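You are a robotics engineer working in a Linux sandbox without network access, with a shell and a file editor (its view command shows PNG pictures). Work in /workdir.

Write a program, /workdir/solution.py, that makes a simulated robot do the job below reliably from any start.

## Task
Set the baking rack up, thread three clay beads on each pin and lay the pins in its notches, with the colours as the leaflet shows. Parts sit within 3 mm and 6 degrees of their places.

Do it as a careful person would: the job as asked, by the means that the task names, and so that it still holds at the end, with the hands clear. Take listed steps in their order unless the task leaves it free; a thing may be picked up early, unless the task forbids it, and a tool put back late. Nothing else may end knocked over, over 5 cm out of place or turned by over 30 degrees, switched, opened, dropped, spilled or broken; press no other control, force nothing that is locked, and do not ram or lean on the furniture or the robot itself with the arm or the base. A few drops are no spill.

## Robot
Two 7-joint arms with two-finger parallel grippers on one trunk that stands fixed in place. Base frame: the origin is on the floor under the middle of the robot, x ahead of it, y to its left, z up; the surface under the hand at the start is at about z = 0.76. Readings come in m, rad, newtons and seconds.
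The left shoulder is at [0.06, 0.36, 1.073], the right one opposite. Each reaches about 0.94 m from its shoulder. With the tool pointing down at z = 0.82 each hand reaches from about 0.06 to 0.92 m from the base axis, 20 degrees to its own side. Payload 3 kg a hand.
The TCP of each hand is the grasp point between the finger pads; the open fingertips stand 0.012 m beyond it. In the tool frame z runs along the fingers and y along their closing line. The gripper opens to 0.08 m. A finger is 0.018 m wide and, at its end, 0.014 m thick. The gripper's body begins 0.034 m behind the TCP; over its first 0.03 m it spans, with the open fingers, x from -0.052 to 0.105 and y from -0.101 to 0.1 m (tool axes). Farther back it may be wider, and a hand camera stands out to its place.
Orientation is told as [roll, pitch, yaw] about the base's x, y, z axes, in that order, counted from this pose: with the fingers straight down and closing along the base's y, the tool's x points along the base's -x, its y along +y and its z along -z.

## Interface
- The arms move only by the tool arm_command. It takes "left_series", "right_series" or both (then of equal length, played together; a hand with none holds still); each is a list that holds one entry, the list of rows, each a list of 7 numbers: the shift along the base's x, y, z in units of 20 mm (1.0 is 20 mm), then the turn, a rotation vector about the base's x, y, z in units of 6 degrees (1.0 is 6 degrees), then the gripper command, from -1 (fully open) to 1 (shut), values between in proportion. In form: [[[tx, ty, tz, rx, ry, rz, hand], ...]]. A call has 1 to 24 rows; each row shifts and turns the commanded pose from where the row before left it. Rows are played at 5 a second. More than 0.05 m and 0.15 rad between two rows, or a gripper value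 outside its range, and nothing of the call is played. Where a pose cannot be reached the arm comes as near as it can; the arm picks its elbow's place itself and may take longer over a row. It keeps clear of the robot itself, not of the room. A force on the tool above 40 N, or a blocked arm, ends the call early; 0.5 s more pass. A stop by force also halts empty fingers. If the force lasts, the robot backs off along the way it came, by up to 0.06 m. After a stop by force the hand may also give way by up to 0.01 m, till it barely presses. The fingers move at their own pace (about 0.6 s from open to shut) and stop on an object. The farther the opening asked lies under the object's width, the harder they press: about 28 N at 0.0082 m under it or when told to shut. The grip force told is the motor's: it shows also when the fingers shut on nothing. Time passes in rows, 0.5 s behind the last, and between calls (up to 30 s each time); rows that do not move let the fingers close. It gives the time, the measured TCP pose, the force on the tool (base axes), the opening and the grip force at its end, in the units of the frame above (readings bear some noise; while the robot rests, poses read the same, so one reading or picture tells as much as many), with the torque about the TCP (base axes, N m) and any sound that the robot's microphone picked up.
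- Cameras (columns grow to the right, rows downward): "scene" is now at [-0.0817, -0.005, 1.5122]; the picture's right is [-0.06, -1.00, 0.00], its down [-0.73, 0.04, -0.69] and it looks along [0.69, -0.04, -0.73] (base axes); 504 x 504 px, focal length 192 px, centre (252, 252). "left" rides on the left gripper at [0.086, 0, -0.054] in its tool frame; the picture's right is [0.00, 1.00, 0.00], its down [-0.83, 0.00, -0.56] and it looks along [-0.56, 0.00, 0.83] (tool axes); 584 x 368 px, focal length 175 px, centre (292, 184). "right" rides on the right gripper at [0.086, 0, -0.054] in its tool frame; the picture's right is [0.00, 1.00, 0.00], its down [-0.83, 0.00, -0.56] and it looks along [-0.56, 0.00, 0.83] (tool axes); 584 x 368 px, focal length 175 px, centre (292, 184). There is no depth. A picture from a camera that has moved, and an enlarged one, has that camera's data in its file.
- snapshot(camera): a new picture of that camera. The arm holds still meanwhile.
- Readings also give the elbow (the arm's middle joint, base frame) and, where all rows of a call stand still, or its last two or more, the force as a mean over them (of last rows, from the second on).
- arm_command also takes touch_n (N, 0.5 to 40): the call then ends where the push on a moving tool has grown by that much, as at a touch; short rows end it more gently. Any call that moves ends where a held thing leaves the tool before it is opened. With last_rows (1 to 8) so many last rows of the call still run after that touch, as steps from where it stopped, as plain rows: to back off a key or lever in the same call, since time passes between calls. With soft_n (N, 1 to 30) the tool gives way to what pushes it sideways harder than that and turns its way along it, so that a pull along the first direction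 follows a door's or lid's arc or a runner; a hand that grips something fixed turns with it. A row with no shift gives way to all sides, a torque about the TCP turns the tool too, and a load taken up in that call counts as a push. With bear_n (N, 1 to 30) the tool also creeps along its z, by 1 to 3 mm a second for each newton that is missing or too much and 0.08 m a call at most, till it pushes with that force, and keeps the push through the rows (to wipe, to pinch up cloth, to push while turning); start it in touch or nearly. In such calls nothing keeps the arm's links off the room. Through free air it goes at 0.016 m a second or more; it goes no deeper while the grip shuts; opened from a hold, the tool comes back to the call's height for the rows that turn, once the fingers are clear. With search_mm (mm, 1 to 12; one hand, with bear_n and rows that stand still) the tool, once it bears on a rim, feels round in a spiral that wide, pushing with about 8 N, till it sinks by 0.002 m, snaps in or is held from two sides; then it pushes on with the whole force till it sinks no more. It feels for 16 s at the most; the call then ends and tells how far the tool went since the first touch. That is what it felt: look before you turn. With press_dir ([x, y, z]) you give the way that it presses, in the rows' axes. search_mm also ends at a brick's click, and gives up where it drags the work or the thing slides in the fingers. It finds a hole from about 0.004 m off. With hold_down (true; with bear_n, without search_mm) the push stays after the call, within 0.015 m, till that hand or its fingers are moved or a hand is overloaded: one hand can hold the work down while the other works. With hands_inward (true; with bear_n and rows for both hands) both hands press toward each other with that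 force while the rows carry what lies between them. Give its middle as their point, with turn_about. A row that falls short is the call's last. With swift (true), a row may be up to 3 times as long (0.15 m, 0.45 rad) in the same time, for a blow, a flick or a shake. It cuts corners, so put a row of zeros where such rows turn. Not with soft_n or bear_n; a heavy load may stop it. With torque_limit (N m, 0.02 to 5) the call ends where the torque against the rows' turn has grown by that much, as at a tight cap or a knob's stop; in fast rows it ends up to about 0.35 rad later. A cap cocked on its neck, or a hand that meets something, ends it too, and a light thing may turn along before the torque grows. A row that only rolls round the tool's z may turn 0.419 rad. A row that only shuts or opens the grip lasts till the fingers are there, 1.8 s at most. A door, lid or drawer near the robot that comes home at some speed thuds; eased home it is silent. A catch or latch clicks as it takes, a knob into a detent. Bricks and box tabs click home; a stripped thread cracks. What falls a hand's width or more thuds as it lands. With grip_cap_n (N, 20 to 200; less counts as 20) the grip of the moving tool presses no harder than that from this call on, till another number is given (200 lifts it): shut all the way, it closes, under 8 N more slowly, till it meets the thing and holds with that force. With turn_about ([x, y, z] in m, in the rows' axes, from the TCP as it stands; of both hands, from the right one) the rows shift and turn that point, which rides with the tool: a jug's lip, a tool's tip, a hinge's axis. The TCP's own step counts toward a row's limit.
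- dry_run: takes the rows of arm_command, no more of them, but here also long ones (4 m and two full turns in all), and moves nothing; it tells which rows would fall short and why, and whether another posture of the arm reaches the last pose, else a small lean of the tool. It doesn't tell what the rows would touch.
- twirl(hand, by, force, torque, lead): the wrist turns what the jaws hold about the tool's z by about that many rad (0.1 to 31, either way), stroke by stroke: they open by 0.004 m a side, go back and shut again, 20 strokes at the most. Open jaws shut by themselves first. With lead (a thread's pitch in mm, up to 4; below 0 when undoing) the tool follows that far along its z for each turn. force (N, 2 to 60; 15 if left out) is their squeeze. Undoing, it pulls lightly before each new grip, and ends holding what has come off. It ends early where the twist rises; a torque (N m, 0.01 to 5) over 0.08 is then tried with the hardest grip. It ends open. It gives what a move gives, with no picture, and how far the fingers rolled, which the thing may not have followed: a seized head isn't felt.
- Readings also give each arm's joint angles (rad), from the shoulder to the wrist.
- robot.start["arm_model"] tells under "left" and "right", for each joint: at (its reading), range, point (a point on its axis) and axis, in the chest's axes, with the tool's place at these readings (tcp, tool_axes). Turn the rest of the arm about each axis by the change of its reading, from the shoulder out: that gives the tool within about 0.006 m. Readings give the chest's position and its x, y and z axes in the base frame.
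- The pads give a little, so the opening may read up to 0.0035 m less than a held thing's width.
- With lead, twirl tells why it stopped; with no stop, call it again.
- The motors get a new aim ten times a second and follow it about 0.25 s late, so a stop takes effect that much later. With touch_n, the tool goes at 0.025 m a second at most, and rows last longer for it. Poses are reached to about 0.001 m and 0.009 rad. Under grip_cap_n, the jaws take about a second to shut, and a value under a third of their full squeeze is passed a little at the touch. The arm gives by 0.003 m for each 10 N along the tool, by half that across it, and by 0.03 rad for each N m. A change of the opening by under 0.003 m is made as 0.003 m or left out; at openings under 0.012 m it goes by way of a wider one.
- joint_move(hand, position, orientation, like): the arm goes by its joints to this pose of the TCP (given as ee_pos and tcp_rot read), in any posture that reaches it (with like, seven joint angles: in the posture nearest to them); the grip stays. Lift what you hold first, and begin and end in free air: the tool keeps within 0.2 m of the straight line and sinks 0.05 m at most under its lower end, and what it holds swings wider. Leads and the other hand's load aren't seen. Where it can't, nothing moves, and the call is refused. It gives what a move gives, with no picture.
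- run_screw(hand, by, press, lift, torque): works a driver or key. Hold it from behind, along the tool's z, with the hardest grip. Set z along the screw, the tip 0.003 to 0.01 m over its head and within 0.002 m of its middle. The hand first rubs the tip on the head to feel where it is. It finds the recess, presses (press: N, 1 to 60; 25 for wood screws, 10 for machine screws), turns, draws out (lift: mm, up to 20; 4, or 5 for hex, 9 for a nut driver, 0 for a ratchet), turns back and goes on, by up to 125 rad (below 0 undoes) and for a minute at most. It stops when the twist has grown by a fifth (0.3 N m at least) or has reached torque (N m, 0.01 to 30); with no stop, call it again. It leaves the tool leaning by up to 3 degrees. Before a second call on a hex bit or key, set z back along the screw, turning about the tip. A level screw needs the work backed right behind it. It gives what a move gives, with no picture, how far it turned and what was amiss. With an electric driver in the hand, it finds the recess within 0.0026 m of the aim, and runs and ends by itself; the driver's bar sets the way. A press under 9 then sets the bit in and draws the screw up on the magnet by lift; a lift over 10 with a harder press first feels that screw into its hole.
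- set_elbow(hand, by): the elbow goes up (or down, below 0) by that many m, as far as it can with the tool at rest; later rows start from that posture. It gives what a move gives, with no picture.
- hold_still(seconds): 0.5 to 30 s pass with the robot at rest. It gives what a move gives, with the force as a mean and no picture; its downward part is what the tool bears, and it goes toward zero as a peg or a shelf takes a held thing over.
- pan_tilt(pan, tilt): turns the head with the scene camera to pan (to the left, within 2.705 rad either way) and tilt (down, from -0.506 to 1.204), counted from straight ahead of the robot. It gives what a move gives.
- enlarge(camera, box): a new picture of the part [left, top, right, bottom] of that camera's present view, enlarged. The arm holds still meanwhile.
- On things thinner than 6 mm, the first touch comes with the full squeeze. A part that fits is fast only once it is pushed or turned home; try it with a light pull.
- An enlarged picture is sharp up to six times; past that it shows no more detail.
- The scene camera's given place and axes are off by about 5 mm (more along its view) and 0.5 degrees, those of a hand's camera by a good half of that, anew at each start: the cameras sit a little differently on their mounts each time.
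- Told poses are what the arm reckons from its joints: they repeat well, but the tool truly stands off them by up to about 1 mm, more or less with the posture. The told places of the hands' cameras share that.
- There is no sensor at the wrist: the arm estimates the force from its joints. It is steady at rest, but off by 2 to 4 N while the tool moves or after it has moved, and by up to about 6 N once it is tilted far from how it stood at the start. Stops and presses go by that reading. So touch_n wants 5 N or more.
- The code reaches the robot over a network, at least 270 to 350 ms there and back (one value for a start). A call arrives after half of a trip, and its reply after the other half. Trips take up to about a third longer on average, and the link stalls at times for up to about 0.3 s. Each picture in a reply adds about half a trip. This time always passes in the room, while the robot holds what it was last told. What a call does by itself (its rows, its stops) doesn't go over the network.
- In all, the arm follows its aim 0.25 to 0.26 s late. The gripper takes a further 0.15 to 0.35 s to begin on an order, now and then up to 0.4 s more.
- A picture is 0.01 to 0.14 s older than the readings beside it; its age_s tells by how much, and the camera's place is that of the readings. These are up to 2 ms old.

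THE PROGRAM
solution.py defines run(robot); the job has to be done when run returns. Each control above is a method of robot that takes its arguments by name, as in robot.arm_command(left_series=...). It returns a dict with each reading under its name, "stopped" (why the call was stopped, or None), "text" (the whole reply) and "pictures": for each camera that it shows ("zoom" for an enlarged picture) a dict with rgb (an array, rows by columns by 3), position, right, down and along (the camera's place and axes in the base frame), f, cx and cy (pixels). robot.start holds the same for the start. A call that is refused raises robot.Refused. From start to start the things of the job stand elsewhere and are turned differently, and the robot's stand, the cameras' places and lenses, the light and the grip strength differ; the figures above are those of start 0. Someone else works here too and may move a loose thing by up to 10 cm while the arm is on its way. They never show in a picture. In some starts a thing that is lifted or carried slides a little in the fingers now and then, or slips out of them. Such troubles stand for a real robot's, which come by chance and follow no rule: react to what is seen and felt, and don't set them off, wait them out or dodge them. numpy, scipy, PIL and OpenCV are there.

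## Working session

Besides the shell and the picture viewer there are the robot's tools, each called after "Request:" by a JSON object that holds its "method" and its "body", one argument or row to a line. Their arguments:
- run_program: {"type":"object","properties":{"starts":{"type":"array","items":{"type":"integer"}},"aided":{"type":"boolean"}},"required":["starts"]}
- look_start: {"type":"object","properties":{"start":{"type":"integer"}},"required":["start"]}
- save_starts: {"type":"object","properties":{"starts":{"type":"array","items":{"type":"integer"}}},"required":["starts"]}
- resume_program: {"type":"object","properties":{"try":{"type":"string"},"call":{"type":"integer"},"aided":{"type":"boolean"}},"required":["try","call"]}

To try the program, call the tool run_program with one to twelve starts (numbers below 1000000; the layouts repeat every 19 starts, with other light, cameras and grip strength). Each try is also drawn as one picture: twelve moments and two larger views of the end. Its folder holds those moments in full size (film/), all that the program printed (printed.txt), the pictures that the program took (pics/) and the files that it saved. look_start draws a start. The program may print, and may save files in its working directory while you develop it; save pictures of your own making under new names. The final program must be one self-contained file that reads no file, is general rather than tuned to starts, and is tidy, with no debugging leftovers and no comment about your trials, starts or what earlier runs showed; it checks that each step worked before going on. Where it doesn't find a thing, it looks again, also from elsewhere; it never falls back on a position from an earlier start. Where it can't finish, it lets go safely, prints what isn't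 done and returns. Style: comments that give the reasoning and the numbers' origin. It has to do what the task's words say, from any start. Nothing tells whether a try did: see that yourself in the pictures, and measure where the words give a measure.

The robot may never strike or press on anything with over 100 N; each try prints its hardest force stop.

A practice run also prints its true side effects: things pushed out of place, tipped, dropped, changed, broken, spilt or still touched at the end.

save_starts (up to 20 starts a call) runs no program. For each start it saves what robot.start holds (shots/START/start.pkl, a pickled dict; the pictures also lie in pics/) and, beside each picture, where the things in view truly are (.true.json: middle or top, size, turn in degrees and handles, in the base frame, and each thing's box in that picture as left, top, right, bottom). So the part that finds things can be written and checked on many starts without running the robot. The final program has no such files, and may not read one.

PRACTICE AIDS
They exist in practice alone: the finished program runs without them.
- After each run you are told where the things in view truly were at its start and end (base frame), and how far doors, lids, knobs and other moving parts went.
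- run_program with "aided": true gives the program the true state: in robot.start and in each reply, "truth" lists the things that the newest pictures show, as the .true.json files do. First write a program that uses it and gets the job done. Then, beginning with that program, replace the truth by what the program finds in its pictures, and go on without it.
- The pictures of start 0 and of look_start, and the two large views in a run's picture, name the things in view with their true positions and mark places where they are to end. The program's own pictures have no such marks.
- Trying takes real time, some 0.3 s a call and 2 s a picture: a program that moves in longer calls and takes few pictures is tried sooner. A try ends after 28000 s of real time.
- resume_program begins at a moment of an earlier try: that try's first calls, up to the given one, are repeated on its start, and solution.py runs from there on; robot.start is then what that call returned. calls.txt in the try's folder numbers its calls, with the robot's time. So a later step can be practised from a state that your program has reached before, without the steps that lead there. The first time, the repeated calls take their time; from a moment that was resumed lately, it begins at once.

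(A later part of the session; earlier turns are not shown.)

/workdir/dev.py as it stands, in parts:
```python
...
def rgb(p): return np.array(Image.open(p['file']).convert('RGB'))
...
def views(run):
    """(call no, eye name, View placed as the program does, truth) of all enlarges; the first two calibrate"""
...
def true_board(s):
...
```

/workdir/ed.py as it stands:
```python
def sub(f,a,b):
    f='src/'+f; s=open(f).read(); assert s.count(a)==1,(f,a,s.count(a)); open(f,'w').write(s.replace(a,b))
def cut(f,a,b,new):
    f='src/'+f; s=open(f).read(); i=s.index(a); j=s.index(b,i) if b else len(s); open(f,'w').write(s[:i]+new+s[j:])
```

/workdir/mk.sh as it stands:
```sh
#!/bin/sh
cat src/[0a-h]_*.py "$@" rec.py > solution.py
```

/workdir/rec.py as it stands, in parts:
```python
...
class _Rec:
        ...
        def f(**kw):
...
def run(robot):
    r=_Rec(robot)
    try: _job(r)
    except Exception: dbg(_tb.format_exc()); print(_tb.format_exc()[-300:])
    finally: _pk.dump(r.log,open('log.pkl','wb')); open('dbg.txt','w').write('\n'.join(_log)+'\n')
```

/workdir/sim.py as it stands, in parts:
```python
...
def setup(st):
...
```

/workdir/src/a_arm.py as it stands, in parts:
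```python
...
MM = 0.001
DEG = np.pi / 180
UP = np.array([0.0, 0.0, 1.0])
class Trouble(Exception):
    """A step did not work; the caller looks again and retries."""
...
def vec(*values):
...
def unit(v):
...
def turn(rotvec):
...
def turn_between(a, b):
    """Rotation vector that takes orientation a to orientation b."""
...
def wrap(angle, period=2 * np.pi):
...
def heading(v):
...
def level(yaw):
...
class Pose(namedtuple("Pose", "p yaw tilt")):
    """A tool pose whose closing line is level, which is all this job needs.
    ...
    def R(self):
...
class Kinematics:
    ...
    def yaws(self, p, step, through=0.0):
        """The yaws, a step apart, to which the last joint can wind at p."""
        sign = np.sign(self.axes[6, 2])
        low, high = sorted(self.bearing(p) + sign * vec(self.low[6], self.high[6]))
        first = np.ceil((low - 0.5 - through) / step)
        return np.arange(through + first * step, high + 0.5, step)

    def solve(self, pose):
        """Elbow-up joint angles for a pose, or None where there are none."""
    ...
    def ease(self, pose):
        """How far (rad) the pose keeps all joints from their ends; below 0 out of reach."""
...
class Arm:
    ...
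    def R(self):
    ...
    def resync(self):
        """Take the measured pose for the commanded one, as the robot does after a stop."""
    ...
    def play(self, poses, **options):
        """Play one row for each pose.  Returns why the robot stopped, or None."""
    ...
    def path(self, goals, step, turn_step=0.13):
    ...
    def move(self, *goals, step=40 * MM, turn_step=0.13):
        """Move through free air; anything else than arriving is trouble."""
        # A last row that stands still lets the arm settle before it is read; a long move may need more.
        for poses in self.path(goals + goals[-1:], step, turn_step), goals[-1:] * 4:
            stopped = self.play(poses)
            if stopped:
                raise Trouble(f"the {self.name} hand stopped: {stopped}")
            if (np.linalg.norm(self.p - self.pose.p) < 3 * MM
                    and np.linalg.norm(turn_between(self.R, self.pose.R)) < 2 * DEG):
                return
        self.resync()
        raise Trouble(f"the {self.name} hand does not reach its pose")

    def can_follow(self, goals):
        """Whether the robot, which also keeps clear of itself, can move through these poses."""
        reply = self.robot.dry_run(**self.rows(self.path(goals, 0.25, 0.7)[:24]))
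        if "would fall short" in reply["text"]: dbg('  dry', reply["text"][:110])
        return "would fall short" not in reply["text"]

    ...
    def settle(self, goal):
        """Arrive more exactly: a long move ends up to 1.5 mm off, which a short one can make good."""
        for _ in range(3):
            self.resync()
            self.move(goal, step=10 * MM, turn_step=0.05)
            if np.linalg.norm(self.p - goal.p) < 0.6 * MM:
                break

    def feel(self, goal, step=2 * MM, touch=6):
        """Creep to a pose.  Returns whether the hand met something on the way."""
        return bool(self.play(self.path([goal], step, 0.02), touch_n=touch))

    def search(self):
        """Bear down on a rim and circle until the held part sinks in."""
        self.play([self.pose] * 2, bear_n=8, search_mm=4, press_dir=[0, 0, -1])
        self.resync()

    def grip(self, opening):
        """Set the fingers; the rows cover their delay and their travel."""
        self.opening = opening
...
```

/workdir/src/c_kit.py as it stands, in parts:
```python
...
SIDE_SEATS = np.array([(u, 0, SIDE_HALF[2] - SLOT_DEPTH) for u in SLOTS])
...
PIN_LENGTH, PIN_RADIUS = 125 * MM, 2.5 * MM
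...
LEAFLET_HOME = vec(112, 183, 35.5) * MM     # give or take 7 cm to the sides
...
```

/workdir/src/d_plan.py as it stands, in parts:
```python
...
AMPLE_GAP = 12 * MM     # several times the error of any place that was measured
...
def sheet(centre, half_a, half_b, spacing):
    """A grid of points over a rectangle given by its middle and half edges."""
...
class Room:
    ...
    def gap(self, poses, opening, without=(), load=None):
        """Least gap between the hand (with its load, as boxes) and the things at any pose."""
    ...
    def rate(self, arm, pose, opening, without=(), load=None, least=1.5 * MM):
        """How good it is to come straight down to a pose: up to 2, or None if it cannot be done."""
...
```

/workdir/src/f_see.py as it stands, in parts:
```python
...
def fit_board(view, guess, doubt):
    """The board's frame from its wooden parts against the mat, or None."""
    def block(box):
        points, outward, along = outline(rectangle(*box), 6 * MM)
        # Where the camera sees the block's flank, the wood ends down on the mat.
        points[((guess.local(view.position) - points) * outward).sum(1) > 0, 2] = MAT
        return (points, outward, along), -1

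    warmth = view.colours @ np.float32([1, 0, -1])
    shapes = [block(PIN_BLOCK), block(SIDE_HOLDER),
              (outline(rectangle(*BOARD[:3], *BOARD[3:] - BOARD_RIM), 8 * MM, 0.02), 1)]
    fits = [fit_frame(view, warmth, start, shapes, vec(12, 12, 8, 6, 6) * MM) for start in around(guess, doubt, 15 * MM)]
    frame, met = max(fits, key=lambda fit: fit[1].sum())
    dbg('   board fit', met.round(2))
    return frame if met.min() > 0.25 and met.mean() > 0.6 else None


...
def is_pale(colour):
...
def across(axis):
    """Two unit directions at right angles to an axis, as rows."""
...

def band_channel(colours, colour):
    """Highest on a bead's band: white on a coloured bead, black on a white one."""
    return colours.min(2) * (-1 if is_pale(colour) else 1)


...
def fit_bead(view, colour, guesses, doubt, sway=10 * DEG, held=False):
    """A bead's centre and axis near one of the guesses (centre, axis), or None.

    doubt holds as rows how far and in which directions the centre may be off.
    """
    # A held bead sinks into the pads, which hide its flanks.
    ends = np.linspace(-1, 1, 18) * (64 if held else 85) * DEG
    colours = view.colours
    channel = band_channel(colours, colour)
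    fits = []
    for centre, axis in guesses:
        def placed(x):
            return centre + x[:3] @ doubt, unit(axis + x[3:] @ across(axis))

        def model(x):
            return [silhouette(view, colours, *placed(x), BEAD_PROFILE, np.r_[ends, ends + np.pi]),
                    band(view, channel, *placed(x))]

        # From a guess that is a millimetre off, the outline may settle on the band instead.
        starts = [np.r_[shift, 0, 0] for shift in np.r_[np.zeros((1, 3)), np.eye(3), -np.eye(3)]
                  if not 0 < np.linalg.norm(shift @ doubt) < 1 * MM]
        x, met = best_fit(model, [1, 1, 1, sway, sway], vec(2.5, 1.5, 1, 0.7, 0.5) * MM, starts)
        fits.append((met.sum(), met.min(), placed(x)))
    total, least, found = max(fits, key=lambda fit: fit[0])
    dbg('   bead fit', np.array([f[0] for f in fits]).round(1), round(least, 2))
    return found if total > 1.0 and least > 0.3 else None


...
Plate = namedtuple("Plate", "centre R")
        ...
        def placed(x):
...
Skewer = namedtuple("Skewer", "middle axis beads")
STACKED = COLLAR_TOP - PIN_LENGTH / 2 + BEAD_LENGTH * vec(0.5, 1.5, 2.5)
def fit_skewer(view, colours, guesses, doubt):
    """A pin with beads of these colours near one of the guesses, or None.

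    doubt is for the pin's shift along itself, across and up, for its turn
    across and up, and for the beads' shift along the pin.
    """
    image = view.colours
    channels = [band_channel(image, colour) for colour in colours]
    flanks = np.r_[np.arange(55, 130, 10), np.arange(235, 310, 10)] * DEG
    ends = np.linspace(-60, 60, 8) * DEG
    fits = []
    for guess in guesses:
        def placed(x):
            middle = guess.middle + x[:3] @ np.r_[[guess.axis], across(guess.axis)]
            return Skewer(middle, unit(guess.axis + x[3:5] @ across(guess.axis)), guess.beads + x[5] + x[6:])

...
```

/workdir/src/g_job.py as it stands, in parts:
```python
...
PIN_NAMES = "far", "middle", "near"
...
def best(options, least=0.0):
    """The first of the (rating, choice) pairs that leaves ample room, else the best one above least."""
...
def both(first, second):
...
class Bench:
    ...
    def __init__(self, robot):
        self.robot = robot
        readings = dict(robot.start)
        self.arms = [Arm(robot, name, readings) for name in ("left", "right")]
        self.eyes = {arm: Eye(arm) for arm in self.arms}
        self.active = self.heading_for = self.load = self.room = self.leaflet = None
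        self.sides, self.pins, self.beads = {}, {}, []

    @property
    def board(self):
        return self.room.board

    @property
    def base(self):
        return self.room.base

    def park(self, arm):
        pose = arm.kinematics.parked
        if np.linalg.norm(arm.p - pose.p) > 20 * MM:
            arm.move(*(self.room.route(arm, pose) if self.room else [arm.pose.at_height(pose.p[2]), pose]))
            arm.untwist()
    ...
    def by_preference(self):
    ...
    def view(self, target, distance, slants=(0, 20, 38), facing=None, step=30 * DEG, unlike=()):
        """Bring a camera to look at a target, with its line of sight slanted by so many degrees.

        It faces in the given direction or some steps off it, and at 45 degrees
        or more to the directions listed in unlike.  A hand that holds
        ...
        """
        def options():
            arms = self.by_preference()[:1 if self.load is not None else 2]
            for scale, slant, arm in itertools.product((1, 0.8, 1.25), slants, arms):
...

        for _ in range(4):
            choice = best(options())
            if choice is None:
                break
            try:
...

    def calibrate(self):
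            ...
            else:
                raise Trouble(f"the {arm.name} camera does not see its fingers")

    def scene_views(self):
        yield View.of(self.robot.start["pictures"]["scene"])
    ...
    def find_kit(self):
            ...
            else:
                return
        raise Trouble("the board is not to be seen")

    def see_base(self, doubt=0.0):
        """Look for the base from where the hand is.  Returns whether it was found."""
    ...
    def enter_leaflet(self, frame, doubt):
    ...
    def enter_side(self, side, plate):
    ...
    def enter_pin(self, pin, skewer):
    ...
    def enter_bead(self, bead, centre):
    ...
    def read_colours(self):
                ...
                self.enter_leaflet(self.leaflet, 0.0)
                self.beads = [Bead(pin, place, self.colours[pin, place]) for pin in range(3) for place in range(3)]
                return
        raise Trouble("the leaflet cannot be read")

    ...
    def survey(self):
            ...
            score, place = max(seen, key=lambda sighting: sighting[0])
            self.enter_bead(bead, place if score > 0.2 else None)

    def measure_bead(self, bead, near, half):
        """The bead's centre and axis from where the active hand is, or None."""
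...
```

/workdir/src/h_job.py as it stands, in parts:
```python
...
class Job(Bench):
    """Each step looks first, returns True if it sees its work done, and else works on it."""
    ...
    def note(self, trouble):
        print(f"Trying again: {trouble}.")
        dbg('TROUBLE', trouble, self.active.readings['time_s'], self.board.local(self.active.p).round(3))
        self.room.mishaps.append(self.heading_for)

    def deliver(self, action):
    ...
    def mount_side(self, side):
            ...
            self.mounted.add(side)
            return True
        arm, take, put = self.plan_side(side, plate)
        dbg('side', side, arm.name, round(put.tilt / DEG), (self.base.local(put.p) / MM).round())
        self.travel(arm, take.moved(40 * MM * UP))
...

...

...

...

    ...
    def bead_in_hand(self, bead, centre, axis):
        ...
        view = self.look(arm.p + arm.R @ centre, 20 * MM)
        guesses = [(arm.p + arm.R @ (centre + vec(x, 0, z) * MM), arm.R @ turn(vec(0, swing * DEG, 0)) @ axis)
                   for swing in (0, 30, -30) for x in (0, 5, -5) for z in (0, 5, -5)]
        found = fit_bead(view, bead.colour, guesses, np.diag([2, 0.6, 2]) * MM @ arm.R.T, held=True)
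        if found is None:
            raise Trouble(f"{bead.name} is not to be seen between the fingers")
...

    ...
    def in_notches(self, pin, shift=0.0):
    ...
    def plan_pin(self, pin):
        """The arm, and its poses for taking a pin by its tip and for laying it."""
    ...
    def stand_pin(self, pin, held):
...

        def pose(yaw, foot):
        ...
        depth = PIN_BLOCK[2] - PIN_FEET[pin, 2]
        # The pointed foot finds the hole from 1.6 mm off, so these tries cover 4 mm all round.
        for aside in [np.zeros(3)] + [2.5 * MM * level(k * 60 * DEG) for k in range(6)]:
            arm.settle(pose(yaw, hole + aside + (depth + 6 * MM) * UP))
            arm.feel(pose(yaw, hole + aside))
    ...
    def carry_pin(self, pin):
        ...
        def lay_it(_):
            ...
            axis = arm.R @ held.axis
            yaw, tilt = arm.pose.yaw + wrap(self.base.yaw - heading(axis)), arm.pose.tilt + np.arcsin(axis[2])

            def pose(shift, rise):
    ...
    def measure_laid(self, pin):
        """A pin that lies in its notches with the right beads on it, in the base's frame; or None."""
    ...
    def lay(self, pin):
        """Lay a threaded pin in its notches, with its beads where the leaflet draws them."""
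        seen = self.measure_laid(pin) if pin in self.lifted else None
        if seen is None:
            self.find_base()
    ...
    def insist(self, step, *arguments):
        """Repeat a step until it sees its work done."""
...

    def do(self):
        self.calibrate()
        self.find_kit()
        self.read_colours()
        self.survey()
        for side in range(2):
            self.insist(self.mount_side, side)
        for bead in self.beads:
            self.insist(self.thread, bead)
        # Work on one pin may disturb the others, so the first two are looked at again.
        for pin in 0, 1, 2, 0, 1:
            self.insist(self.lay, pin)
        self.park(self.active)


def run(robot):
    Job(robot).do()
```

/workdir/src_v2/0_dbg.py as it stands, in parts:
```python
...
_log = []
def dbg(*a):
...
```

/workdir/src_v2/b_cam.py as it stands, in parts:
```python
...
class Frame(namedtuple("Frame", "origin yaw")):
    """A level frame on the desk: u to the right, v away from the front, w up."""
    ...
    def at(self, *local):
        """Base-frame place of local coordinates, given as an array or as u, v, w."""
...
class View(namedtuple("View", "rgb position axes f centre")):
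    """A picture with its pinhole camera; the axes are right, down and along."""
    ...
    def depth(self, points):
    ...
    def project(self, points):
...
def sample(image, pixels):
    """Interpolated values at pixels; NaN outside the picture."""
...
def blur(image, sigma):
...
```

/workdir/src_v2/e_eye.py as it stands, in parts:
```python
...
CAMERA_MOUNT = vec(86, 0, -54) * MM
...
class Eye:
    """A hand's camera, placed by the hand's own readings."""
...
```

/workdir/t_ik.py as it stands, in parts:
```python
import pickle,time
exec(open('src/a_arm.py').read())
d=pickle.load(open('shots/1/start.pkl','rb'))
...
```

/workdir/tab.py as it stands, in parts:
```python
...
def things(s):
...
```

View /workdir/v/a.png

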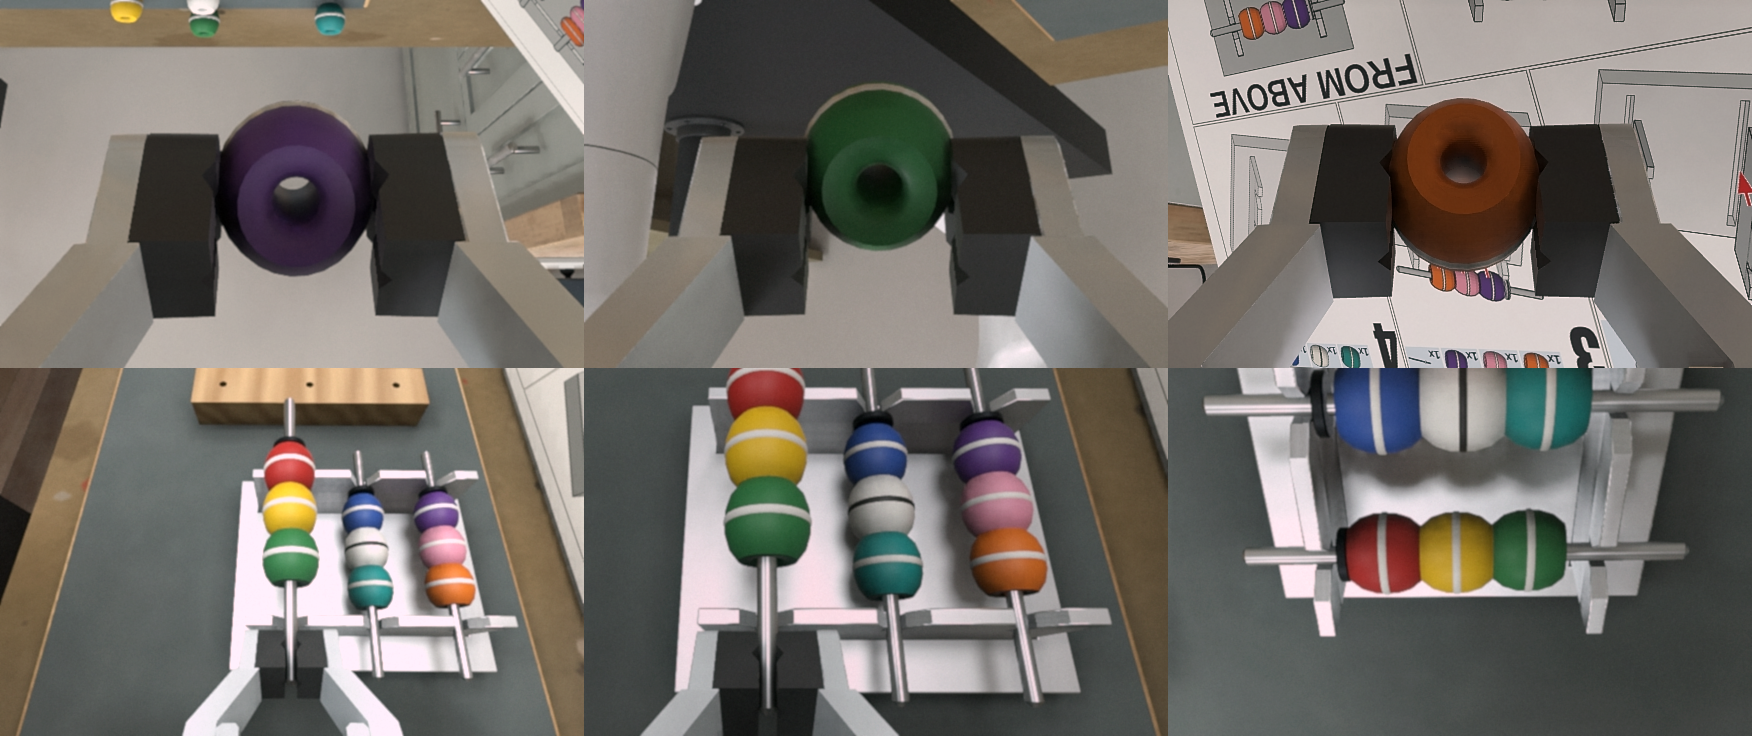

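```bash
cd /workdir && cat > t2.py <<'E'
from sim import *
for st in (0,13,4,7,8,1,10,2,5,9):
    j=setup(st); out=[]; j.enter_leaflet(Frame(j.board.at(LEAFLET_HOME),j.board.yaw),0.0)
    for b in j.beads: j.enter_bead(b,None)
    for side in range(2): j.enter_side(side,Plate(j.base.at(SIDE_SEATS[side]),j.base.R))
    for p in range(3): j.enter_pin(p,j.pins[p]._replace(beads=STACKED))
    for p in range(3):
        reach=PIN_LENGTH/2-5.5*MM; point=j.pins[p].middle+reach*UP; goal=j.in_notches(p,reach); rack=[('pin',p),('side',0)]
        row=''
        for arm in j.arms:
          for flip,tilt in [(0,t) for t in (55,45,35,25,15)]+[(1,t) for t in (-25,-15)]:
            a=max([j.room.rate(arm,Pose(goal,y,tilt*DEG),.018,rack) or 0 for y in j.yaws(arm,goal,2*np.pi,j.base.yaw+flip*np.pi)]+[0])
            b=max([j.room.rate(arm,Pose(point,y,(tilt+(90 if flip else -90))*DEG),.018,rack) or 0 for y in j.yaws(arm,point,15*DEG,j.base.yaw)]+[0]) if a else 0
            row+=' %2d/%2d'%(a*10,b*10) if a else '   -  '
          row+=' |'
        print(st,p,row)
        j.enter_pin(p,Skewer(j.in_notches(p),j.base.R[:,0],STACKED))
E
python3 t2.py; python3 - <<'E'
from tab import *
for s in (7,45):
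    try: print([t for t in things(s) if 'leaflet' in t['name']])
    except Exception as e: print(e)
E
```

```text
0 0  20/20 20/20 20/17 20/11 20/ 0 14/20 19/20 |   -     -     -     -     -   20/13 20/ 0 |
0 1  14/20 14/20 14/20 14/20 15/18  7/20 13/20 |   -     -     -     -     -   14/20 15/20 |
0 2  14/20 14/20 14/20 14/20 15/20   -   12/20 |   -     -     -     -    8/18 14/20 15/20 |
13 0  20/20 20/20 20/17 20/11 20/ 0 18/20 20/20 |   -     -     -     -     -   20/17 20/13 |
13 1  14/20 14/20 14/19 14/11 15/ 0 11/20 15/20 |   -     -     -     -     -   14/20 15/20 |
13 2  14/20 14/20 14/20 14/20 15/20  9/20 15/20 |   -     -     -     -    7/15 14/20 15/20 |
4 0  20/20 20/20 20/17 20/11 20/ 0 15/20 18/20 |   -     -     -     -     -   20/20 20/20 |
4 1  14/20 14/20 14/20 14/19 15/16  8/20 12/20 |   -     -     -     -     -   14/20 15/20 |
4 2  14/20 14/20 14/20 14/20 15/20   -   11/20 |   -     -     -     -     -   14/20 15/20 |
7 0    -     -     -     -     -     -     -   |   -     -     -     -     -   20/20 20/20 |
7 1  12/20 14/20 14/19 14/11 15/ 0 10/20 14/20 |   -     -     -     -     -   14/20 15/20 |
7 2  14/20 14/20 14/20 14/20 15/20  8/20 13/20 |   -     -     -     -     -   14/20 15/20 |
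8 0  20/20 20/20 20/17 20/11 20/ 0 16/20 20/20 |   -     -     -     -     -   20/13 20/ 0 |
8 1  14/20 14/20 14/19 14/11 15/ 0  9/20 14/20 |   -     -     -     -     -   14/20 15/20 |
8 2  14/20 14/20 14/20 14/20 15/20  8/20 13/20 |   -     -     -     -     -   14/20 15/20 |
1 0    -     -     -     -   19/20   -     -   | 20/20 20/20 20/20 20/ 0 17/ 0 20/20 20/20 |
1 1    -     -     -   14/20 15/20   -     -   | 14/20 14/20 14/20 14/13 12/ 0 14/20 15/20 |
1 2    -    8/20 14/20 14/20 15/20   -     -   | 14/20 14/20 14/20 14/20 12/20 14/20 15/20 |
10 0    -   20/20 20/20 20/20 20/20   -     -   | 20/20 20/20 20/20 20/10 15/ 0 20/20 20/20 |
10 1  14/20 14/20 14/20 14/20 15/20   -     -   | 14/20 14/20 14/20 14/16 10/ 0 14/20 15/20 |
10 2  14/20 14/20 14/20 14/20 15/20   -     -   | 14/20 14/20 14/20 14/20  9/20 14/20 15/20 |
2 0  20/20 20/20 20/20 20/20 20/20   -     -   | 20/ 0 19/ 0 12/ 0   -     -   20/ 0 20/ 0 |
2 1  14/20 14/20 14/20 14/20 15/20   -     -   | 14/ 0 14/ 0  7/ 0   -     -   14/ 0 15/ 0 |
2 2  14/20 14/20 14/20 14/20 15/20   -     -   |   -     -     -     -     -   14/ 0 15/ 0 |
5 0  20/20 20/20 20/20 20/20 20/20   -     -   |   -     -     -     -     -   20/ 0 17/ 0 |
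5 1  14/20 14/20 14/20 14/20 14/20   -     -   |   -     -     -     -     -   14/ 0 15/ 0 |
5 2  14/20 13/20 12/20 11/20 11/20   -     -   |   -     -     -     -     -   14/ 0 15/ 0 |
9 0  20/20 20/20 20/20 20/20 20/20   -     -   |   -     -     -     -     -     -     -   |
9 1  14/20 14/20 14/20 14/20 15/20   -     -   |   -     -     -     -     -     -     -   |
9 2  14/20 14/20 14/20 14/20 15/20   -     -   | 13/ 0  9/ 0   -     -     -     -     -   |
[{'name': 'bead rack leaflet', 'centre': [0.825, -0.302, 0.893], 'size': [0.42, 0.193, 0.265], 'yaw': -133.0, 'tilt': 0, 'foot_top_z': [0.76, 1.025], 'box': [177, 120, 379, 339]}]
[Errno 2] No such file or directory: 'shots/45/pics/000_scene.true.json'
```

```bash
cd /workdir && cat > t1.py <<'E'
from sim import *
j=setup(7); j.enter_leaflet(Frame(j.board.at(LEAFLET_HOME),j.board.yaw),0.0)
for side in range(2): j.enter_side(side,Plate(j.base.at(SIDE_SEATS[side]),j.base.R))
for b in j.beads: j.enter_bead(b,None)
goal=j.in_notches(0,.057)
for arm in j.arms:
    k=arm.kinematics; print(k.low.round(2),k.high.round(2))
    for t in (45,25,15,0,-10):
        for y in (j.base.yaw,j.base.yaw+2*np.pi):
            p=Pose(goal,y,t*DEG); q=k.solve(p)
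            print(arm.name,t,round(y,2),None if q is None else q.round(2),round(k.ease(p),2),round(j.room.gap([p],.018,[('pin',0),('side',0)]),3))
E
python3 t1.py
```

```text
[-2.86 -1.73 -2.86  0.1  -2.86 -0.58 -3.65] [2.86 1.73 2.86 3.04 2.86 3.12 2.08]
left 45 -2.36 None -1.0 0.02
left 45 3.93 None -1.0 0.02
left 25 -2.36 None -1.0 0.02
left 25 3.93 None -1.0 0.02
left 15 -2.36 None -1.0 0.02
left 15 3.93 None -1.0 0.02
left 0 -2.36 None -1.0 0.02
left 0 3.93 None -1.0 0.02
left -10 -2.36 None -1.0 0.02
left -10 3.93 None -1.0 0.02
[-2.86 -1.73 -2.86  0.1  -2.86 -0.58 -3.65] [2.86 1.73 2.86 3.04 2.86 3.12 2.08]
right 45 -2.36 [0.3  0.62 0.   1.96 2.01 0.37 0.75] 0.85 0.02
right 45 3.93 [ 0.3   0.62  0.    1.96  2.01  0.37 -5.54] -1.89 0.02
right 25 -2.36 [0.34 0.62 0.01 2.01 0.99 0.21 1.76] 0.32 0.02
right 25 3.93 [ 0.34  0.62  0.01  2.01  0.99  0.21 -4.52] -0.88 0.02
right 15 -2.36 [0.3  0.61 0.01 2.   0.38 0.32 2.31] -0.23 0.02
right 15 3.93 [ 0.3   0.61  0.01  2.    0.38  0.32 -3.98] -0.33 0.02
right 0 -2.36 [ 0.29  0.65 -0.    1.85 -0.    0.64  2.65] -0.57 0.02
right 0 3.93 [ 0.29  0.65 -0.    1.85 -0.    0.64 -3.63] 0.01 0.02
right -10 -2.36 [ 0.31  0.71 -0.    1.7  -0.1   0.89  2.74] -0.66 0.02
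right -10 3.93 [ 0.31  0.71 -0.    1.7  -0.1   0.89 -3.55] 0.1 0.02
```

```bash
cd /workdir && python3 - <<'E'
from ed import *
sub('a_arm.py','''        first = np.ceil((low - 0.5 - through) / step)
        return np.arange(through + first * step, high + 0.5, step)
''','''        # With the tool tilted, the other wrist joints add to that.
        first = np.ceil((low - 1 - through) / step)
        return np.arange(through + first * step, high + 1, step)
''')
cut('a_arm.py','''        # A last row that stands still''','''    def can_follow''','''        for _ in range(3):
            # A last row that stands still lets the arm settle before it is read.
            stopped = self.play(self.path(goals + goals[-1:], step, turn_step))
            if stopped:
                raise Trouble(f"the {self.name} hand stopped: {stopped}")
            miss = np.linalg.norm(self.p - self.pose.p)
            if miss < 3 * MM and np.linalg.norm(turn_between(self.R, self.pose.R)) < 2 * DEG:
                return
            # A long move may end a little off; after a larger miss the way on is not known to be free.
            dbg('  miss', round(miss / MM, 1), round(np.linalg.norm(turn_between(self.R, self.pose.R)) / DEG, 1))
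            self.resync()
            goals = goals[-1:]
            if miss > AMPLE_GAP:
                break
        raise Trouble(f"the {self.name} hand does not reach its pose")

''')
sub('f_see.py','''    return found if total > 1.0 and least > 0.3 else None''','''    return found if (met[0] > 0.5 if held else met.sum() > 1.0 and met.min() > 0.3) else None''')
sub('f_see.py','''        fits.append((met.sum(), met.min(), placed(x)))
    total, least, found = max(fits, key=lambda fit: fit[0])
    dbg('   bead fit', np.array([f[0] for f in fits]).round(1), round(least, 2))
''','''        fits.append((met, placed(x)))
    met, found = max(fits, key=lambda fit: fit[0].sum())
    dbg('   bead fit', np.array([f[0].sum() for f in fits]).round(1), met.round(2))
''')
sub('h_job.py','''        guesses = [(arm.p + arm.R @ (centre + vec(x, 0, z) * MM), arm.R @ turn(vec(0, swing * DEG, 0)) @ axis)
                   for swing in (0, 30, -30) for x in (0, 5, -5) for z in (0, 5, -5)]
        found = fit_bead(view, bead.colour, guesses, np.diag([2, 0.6, 2]) * MM @ arm.R.T, held=True)
''','''        # Seen along its hole a bead is all but a ball, so then the hole is taken to point as it did.
        end_on = abs(unit(centre - CAMERA_MOUNT) @ axis) > np.cos(35 * DEG)
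        swings, sway = ((0,), 0.01 * DEG) if end_on else ((0, 25, -25), 10 * DEG)
        guesses = [(arm.p + arm.R @ (centre + vec(x, 0, z) * MM), arm.R @ turn(vec(0, swing * DEG, 0)) @ axis)
                   for swing in swings for x in (0, 5, -5) for z in (0, 5, -5)]
        found = fit_bead(view, bead.colour, guesses, np.diag([2, 0.6, 2]) * MM @ arm.R.T, sway, held=True)
''')
sub('h_job.py','''        # The pointed foot finds the hole from 1.6 mm off, so these tries cover 4 mm all round.
        for aside in [np.zeros(3)] + [2.5 * MM * level(k * 60 * DEG) for k in range(6)]:
''','''        # The pointed foot finds the hole from 1.6 mm off, so these tries cover 6 mm all round.
        for aside in [2.5 * MM * ring * level(2 * np.pi * k / n) for ring, n in enumerate((1, 6, 12)) for k in range(n)]:
''')
E
cat >> rec.py <<'E'
_fits=[]; _vi={}
def _key(v): return (v.position.tobytes(),v.f,v.centre.tobytes())
_look=Eye.look
def _look2(s,*a,**k):
    v=_look(s,*a,**k); _vi[_key(v)]=(len(s.arm.robot.log)-1,s.grey); return v
Eye.look=_look2
def _enc(a):
    if isinstance(a,View): return ('V',_vi.get(_key(a)),tuple(a[1:]))
    if isinstance(a,(Plate,Skewer,Frame)): return (type(a).__name__,tuple(a))
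    if isinstance(a,list): return [_enc(x) for x in a]
    return a
def _wrap(f):
    def g(*a,**k):
        r=f(*a,**k); _fits.append((f.__name__,[_enc(x) for x in a],k,_enc(r))); return r
    return g
fit_bead,fit_skewer,fit_side,fit_base,fit_board,fit_standing_pin=map(_wrap,(fit_bead,fit_skewer,fit_side,fit_base,fit_board,fit_standing_pin))
E
sed -i "s/finally: _pk.dump(r.log,open('log.pkl','wb'));/finally: _pk.dump(r.log,open('log.pkl','wb')); _pk.dump(_fits,open('fits.pkl','wb'));/" rec.py
cat > t1.py <<'E'
import dev; from dev import *
dev._quiet=True
def colour_at(v,c): return np.nanmedian(sample(v.rgb,v.project(sheet(c,*(6.5*MM*across(unit(c-v.position))),1.5*MM).reshape(-1,3))),0)
cases=[]
for s in (43,52,40,58):
    for sh in views(f'runs/024_start{s}'):
        v=sh.view; B=np.array([x['centre'] for x in sh.truth if x['name']=='clay bead']); 
        for x in sh.truth:
            if x['name']!='bead pin' or len(B)<3: continue
            c=vec(*x['centre']); d=np.linalg.norm(B-c,axis=1); b=B[np.argsort(d)[:3]]
            if np.sort(d)[2]>.026 or np.ptp(b[:,2])>.005 or np.linalg.norm(v.project(c)-v.size/2)>45 or v.f/v.depth(c)<2500: continue
            tb=true_board(s); b=b[np.argsort(b@tb.R[:,0])]; ax=unit(b[2]-b[0])
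            if ax@tb.R[:,0]<.99: continue
            cases.append((s,sh.i,v,np.array([colour_at(v,k) for k in b]),Skewer(c,ax,(b-c)@ax)))
pickle.dump(cases,open('v/sk.pkl','wb')) if 0 else None
def test(tag):
    R=[];E=[]
    for s,i,v,col,g in cases:
        dev._log.clear(); r=fit_skewer(v,col,[g],vec(2*MM,1.5*MM,1*MM,1.5*DEG,1.5*DEG,2*MM))
        m=np.array(dev._log[-1].split('[')[-1][:-1].split(),float); R.append(m)
        E.append(true_board(s).R.T@(r.middle-g.middle)/MM if r else [np.nan]*3)
    R=np.array(R);E=np.array(E); print(tag,len(R),'fail',np.isnan(E[:,0]).sum(),R.mean(0).round(2),np.sort(R.mean(1))[:4].round(2),np.nanmean(E,0).round(2),np.nanstd(E,0).round(2))
test('log')
for sg,fl in ((10,.2),(6,.2),(16,.2),(10,.1)):
    def local(im,view): im=blur(im,.9); return im/(blur(im,sg)+np.float32(fl*view.rgb.mean()+1))
    class C(np.ndarray): pass
    def colours(view):
        c=local(view.rgb,view).view(C); c.low=local(view.rgb.min(2),view); return c
    View.colours=property(colours)
    dev.band_channel=lambda c,colour: c.low*(-1 if is_pale(colour) else 1)
    test(f'lin {sg} {fl}')
E
python3 t1.py
```

```text
log 77 fail 4 [0.82 0.78 0.76 0.79 0.82 0.84 0.62 0.68 0.72 0.84 0.36] [0.45 0.49 0.49 0.55] [-0.43  0.09 -0.8 ] [0.54 0.58 0.39]
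lin 10 0.2 77 fail 2 [1.   0.88 1.   0.89 0.85 0.93 0.58 0.65 0.71 0.83 0.43] [0.46 0.49 0.59 0.61] [-0.47  0.08 -0.89] [0.5  0.6  0.32]
lin 6 0.2 77 fail 2 [1.   0.86 1.   0.87 0.85 0.91 0.6  0.66 0.72 0.84 0.41] [0.47 0.48 0.58 0.61] [-0.47  0.08 -0.87] [0.51 0.6  0.34]
lin 16 0.2 77 fail 2 [0.99 0.87 1.   0.89 0.85 0.93 0.57 0.64 0.71 0.83 0.44] [0.46 0.49 0.57 0.62] [-0.47  0.08 -0.89] [0.51 0.6  0.33]
lin 10 0.1 77 fail 2 [1.   0.88 1.   0.89 0.85 0.92 0.58 0.66 0.71 0.84 0.43] [0.46 0.49 0.59 0.61] [-0.46  0.08 -0.89] [0.51 0.6  0.32]
```

```bash
cd /workdir && python3 - <<'E'
from ed import *
sub('b_cam.py','''    @property
    def colours(self):
        """Logarithmic, so that edges count alike in light and in shade."""
        return np.log(blur(self.rgb, 0.9) + np.float32(0.2 * self.rgb.mean() + 1))
''','''    def relative(self, image):
        """A channel against its surroundings, so that edges count alike in light and in shade."""
        return blur(image, 0.9) / (blur(image, 10) + np.float32(0.2 * self.rgb.mean() + 1))

    @property
    def colours(self):
        return self.relative(self.rgb)
''')
sub('f_see.py','warmth = view.colours @ np.float32([1, 0, -1])','warmth = np.log(blur(view.rgb, 0.9) + np.float32(0.2 * view.rgb.mean() + 1)) @ np.float32([1, 0, -1])')
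sub('f_see.py','def band_channel(colours, colour):','def band_channel(view, colour):')
sub('f_see.py','return colours.min(2) * (','return view.relative(view.rgb.min(2)) * (')
sub('f_see.py','channel = band_channel(colours, colour)','channel = band_channel(view, colour)')
sub('f_see.py','band_channel(image, colour) for','band_channel(view, colour) for')
cut('h_job.py','''        def options():
            for tilt, arm in itertools.product(vec(45, 35, 55)''','''        choice = best(options())
        if choice is None:
            raise Trouble(f"no hand can carry the {PIN''','''        # With the camera on the collar's side it sees the held pin well; the other way round is for need.
        stances = [(0, tilt, 1.0) for tilt in (45, 35, 55, 25, 15)] + [(180, tilt, 0.6) for tilt in (-15, -25)]

        def options():
            for (about, tilt, worth), arm in itertools.product(stances, self.by_preference()):
                about, tilt = about * DEG, tilt * DEG
                puts = (Pose(goal, yaw, tilt) for yaw in self.yaws(arm, goal, 2 * np.pi, self.base.yaw + about))
                put = best((self.room.rate(arm, pose, opening, rack), pose) for pose in puts)
                ways = (15 * DEG, self.board.yaw) if axis[2] > 0.99 else (2 * np.pi, heading(axis) + about)
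                for yaw in self.yaws(arm, point, *ways) if put else ():
                    take = Pose(point, yaw, tilt + wrap(about - np.arctan2(axis[2], axis @ level(yaw))))
                    rating = both(*(self.room.rate(arm, pose, opening, rack) for pose in (take, put)))
                    yield rating and rating * worth, (arm, take, put)

''')
sub('h_job.py','''            yaw, tilt = arm.pose.yaw + wrap(self.base.yaw - heading(axis)), arm.pose.tilt + np.arcsin(axis[2])
''','''            yaw = arm.pose.yaw + wrap(self.base.yaw - heading(axis))
            tilt = arm.pose.tilt + np.arctan(axis[2] / (axis @ level(arm.pose.yaw)))
''')
sub('h_job.py','''        self.room.mishaps.append(self.heading_for)
''','''        if self.room and self.heading_for:
            self.room.mishaps.append(self.heading_for)
''')
sub('h_job.py',"self.active.readings['time_s'], self.board.local(self.active.p).round(3))","self.arms[0].readings['time_s'], self.room and self.active and self.board.local(self.active.p).round(3))")
cut('h_job.py','    def do(self',None,'''    def do(self):
        for step in self.calibrate, self.find_kit, self.read_colours, self.survey:
            self.insist(step)
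        for side in range(2):
            self.insist(self.mount_side, side)
        for bead in self.beads:
            self.insist(self.thread, bead)
        # Work on one pin may disturb the others, so the first two are looked at again.
        for pin in 0, 1, 2, 0, 1:
            self.insist(self.lay, pin)

    def withdraw(self):
        """Leave the work with empty hands."""
        if self.active:
            self.park(self.active)
        return True

    def undone(self):
        yield from (f"side {side + 1} is not in the base" for side in range(2) if side not in self.mounted)
        if not self.beads:
            yield "no bead is threaded"
        yield from (f"{bead.name} is not threaded" for bead in self.beads if not bead.threaded)
        yield from (f"the {name} pin is not laid" for pin, name in enumerate(PIN_NAMES) if pin not in self.laid)


def run(robot):
    job = Job(robot)
    for part in job.do, lambda: job.insist(job.withdraw):
        try:
            part()
        except Trouble as trouble:
            print(f"Giving up: {trouble}.")
    undone = list(job.undone())
    print(f"Not done: {'; '.join(undone)}." if undone else "The rack is set up and all three pins lie in it.")
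''')
sub('g_job.py','''                raise Trouble(f"the {arm.name} camera does not see its fingers")
''','''                raise Trouble(f"the {arm.name} camera does not see its fingers")
        return True
''')
sub('g_job.py','''            else:
                return
        raise Trouble("the board is''','''            else:
                return True
        raise Trouble("the board is''')
sub('g_job.py','''for place in range(3)]
                return
''','''for place in range(3)]
                return True
''')
sub('g_job.py','''            self.enter_bead(bead, place if score > 0.2 else None)
''','''            self.enter_bead(bead, place if score > 0.2 else None)
        return True
''')
sub('h_job.py','''        seen = self.measure_laid(pin) if pin in self.lifted else None
''','''        self.laid.discard(pin)
        seen = self.measure_laid(pin) if pin in self.lifted else None
''')
E
cat > t2.py <<'E'
from sim import *
for st in (0,13,4,7,8,1,10,2,5,9):
    j=setup(st); out=[]; j.enter_leaflet(Frame(j.board.at(LEAFLET_HOME),j.board.yaw),0.0); t0=time.time()
    for b in j.beads: j.enter_bead(b,None)
    for side in range(2): j.enter_side(side,Plate(j.base.at(SIDE_SEATS[side]),j.base.R))
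    for p in range(3): j.enter_pin(p,j.pins[p]._replace(beads=STACKED))
    for p in range(3):
        arm,take,put=j.plan_pin(p); out.append('%s %d/%d %s'%(arm.name[0],round(take.tilt/DEG),round(put.tilt/DEG),arm.kinematics.solve(put)[4:].round(1)))
        j.enter_pin(p,Skewer(j.in_notches(p),j.base.R[:,0],STACKED))
    print(st,out,round(time.time()-t0,1))
E
python3 t2.py; ./mk.sh
```

```text
0 ['l -45/45 [-0.9  1.1 -1. ]', 'l -65/25 [-0.6  0.8 -1.2]', 'l -65/25 [-0.7  0.7 -1.1]'] 4.5
13 ['l -45/45 [-0.9  1.1 -1.1]', 'l -45/45 [-1.  1. -1.]', 'l -65/25 [-0.6  0.8 -1.3]'] 5.0
4 ['l -45/45 [-0.8  1.2 -1.1]', 'l -65/25 [-0.6  0.9 -1.2]', 'l -65/25 [-0.6  0.8 -1.1]'] 5.8
7 ['r -45/45 [2.  0.4 0.7]', 'l -45/45 [-0.8  1.3 -1.1]', 'l -65/25 [-0.5  0.9 -1.2]'] 6.0
8 ['l -45/45 [-0.9  1.2 -1.1]', 'l -45/45 [-0.9  1.1 -1. ]', 'l -65/25 [-0.6  0.8 -1.2]'] 5.0
1 ['r -45/45 [1.2 0.8 1. ]', 'l -65/25 [-0.3  1.4 -0.8]', 'l -65/25 [-0.3  1.3 -0.7]'] 4.7
10 ['l -45/45 [-0.6  1.6 -0.7]', 'l -65/25 [-0.4  1.1 -0.7]', 'l -65/25 [-0.4  1.1 -0.6]'] 5.6
2 ['l -45/45 [-0.9  1.  -0.5]', 'l -65/25 [-0.8  0.6 -0.7]', 'l -65/25 [-0.8  0.6 -0.6]'] 4.7
5 ['l -45/45 [-1.   0.9 -0.5]', 'l -45/45 [-1.   0.9 -0.4]', 'l -35/55 [-1.1  1.1 -0.3]'] 4.3
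9 ['l -45/45 [-0.9  1.  -0.7]', 'l -65/25 [-0.7  0.7 -0.9]', 'l -65/25 [-0.8  0.7 -0.8]'] 3.0
```

```bash
cd /workdir && python3 - <<'E'
from ed import *
sub('h_job.py','''        stances = [(0, tilt, 1.0) for tilt in (45, 35, 55, 25, 15)] + [(180, tilt, 0.6) for tilt in (-15, -25)]
''','''        stances = (0, 45, 1), (0, 35, 1), (0, 55, 0.95), (0, 25, 0.9), (0, 15, 0.8), (180, -15, 0.6), (180, -25, 0.6)
''')
E
./mk.sh
```

```text
(no output)
```

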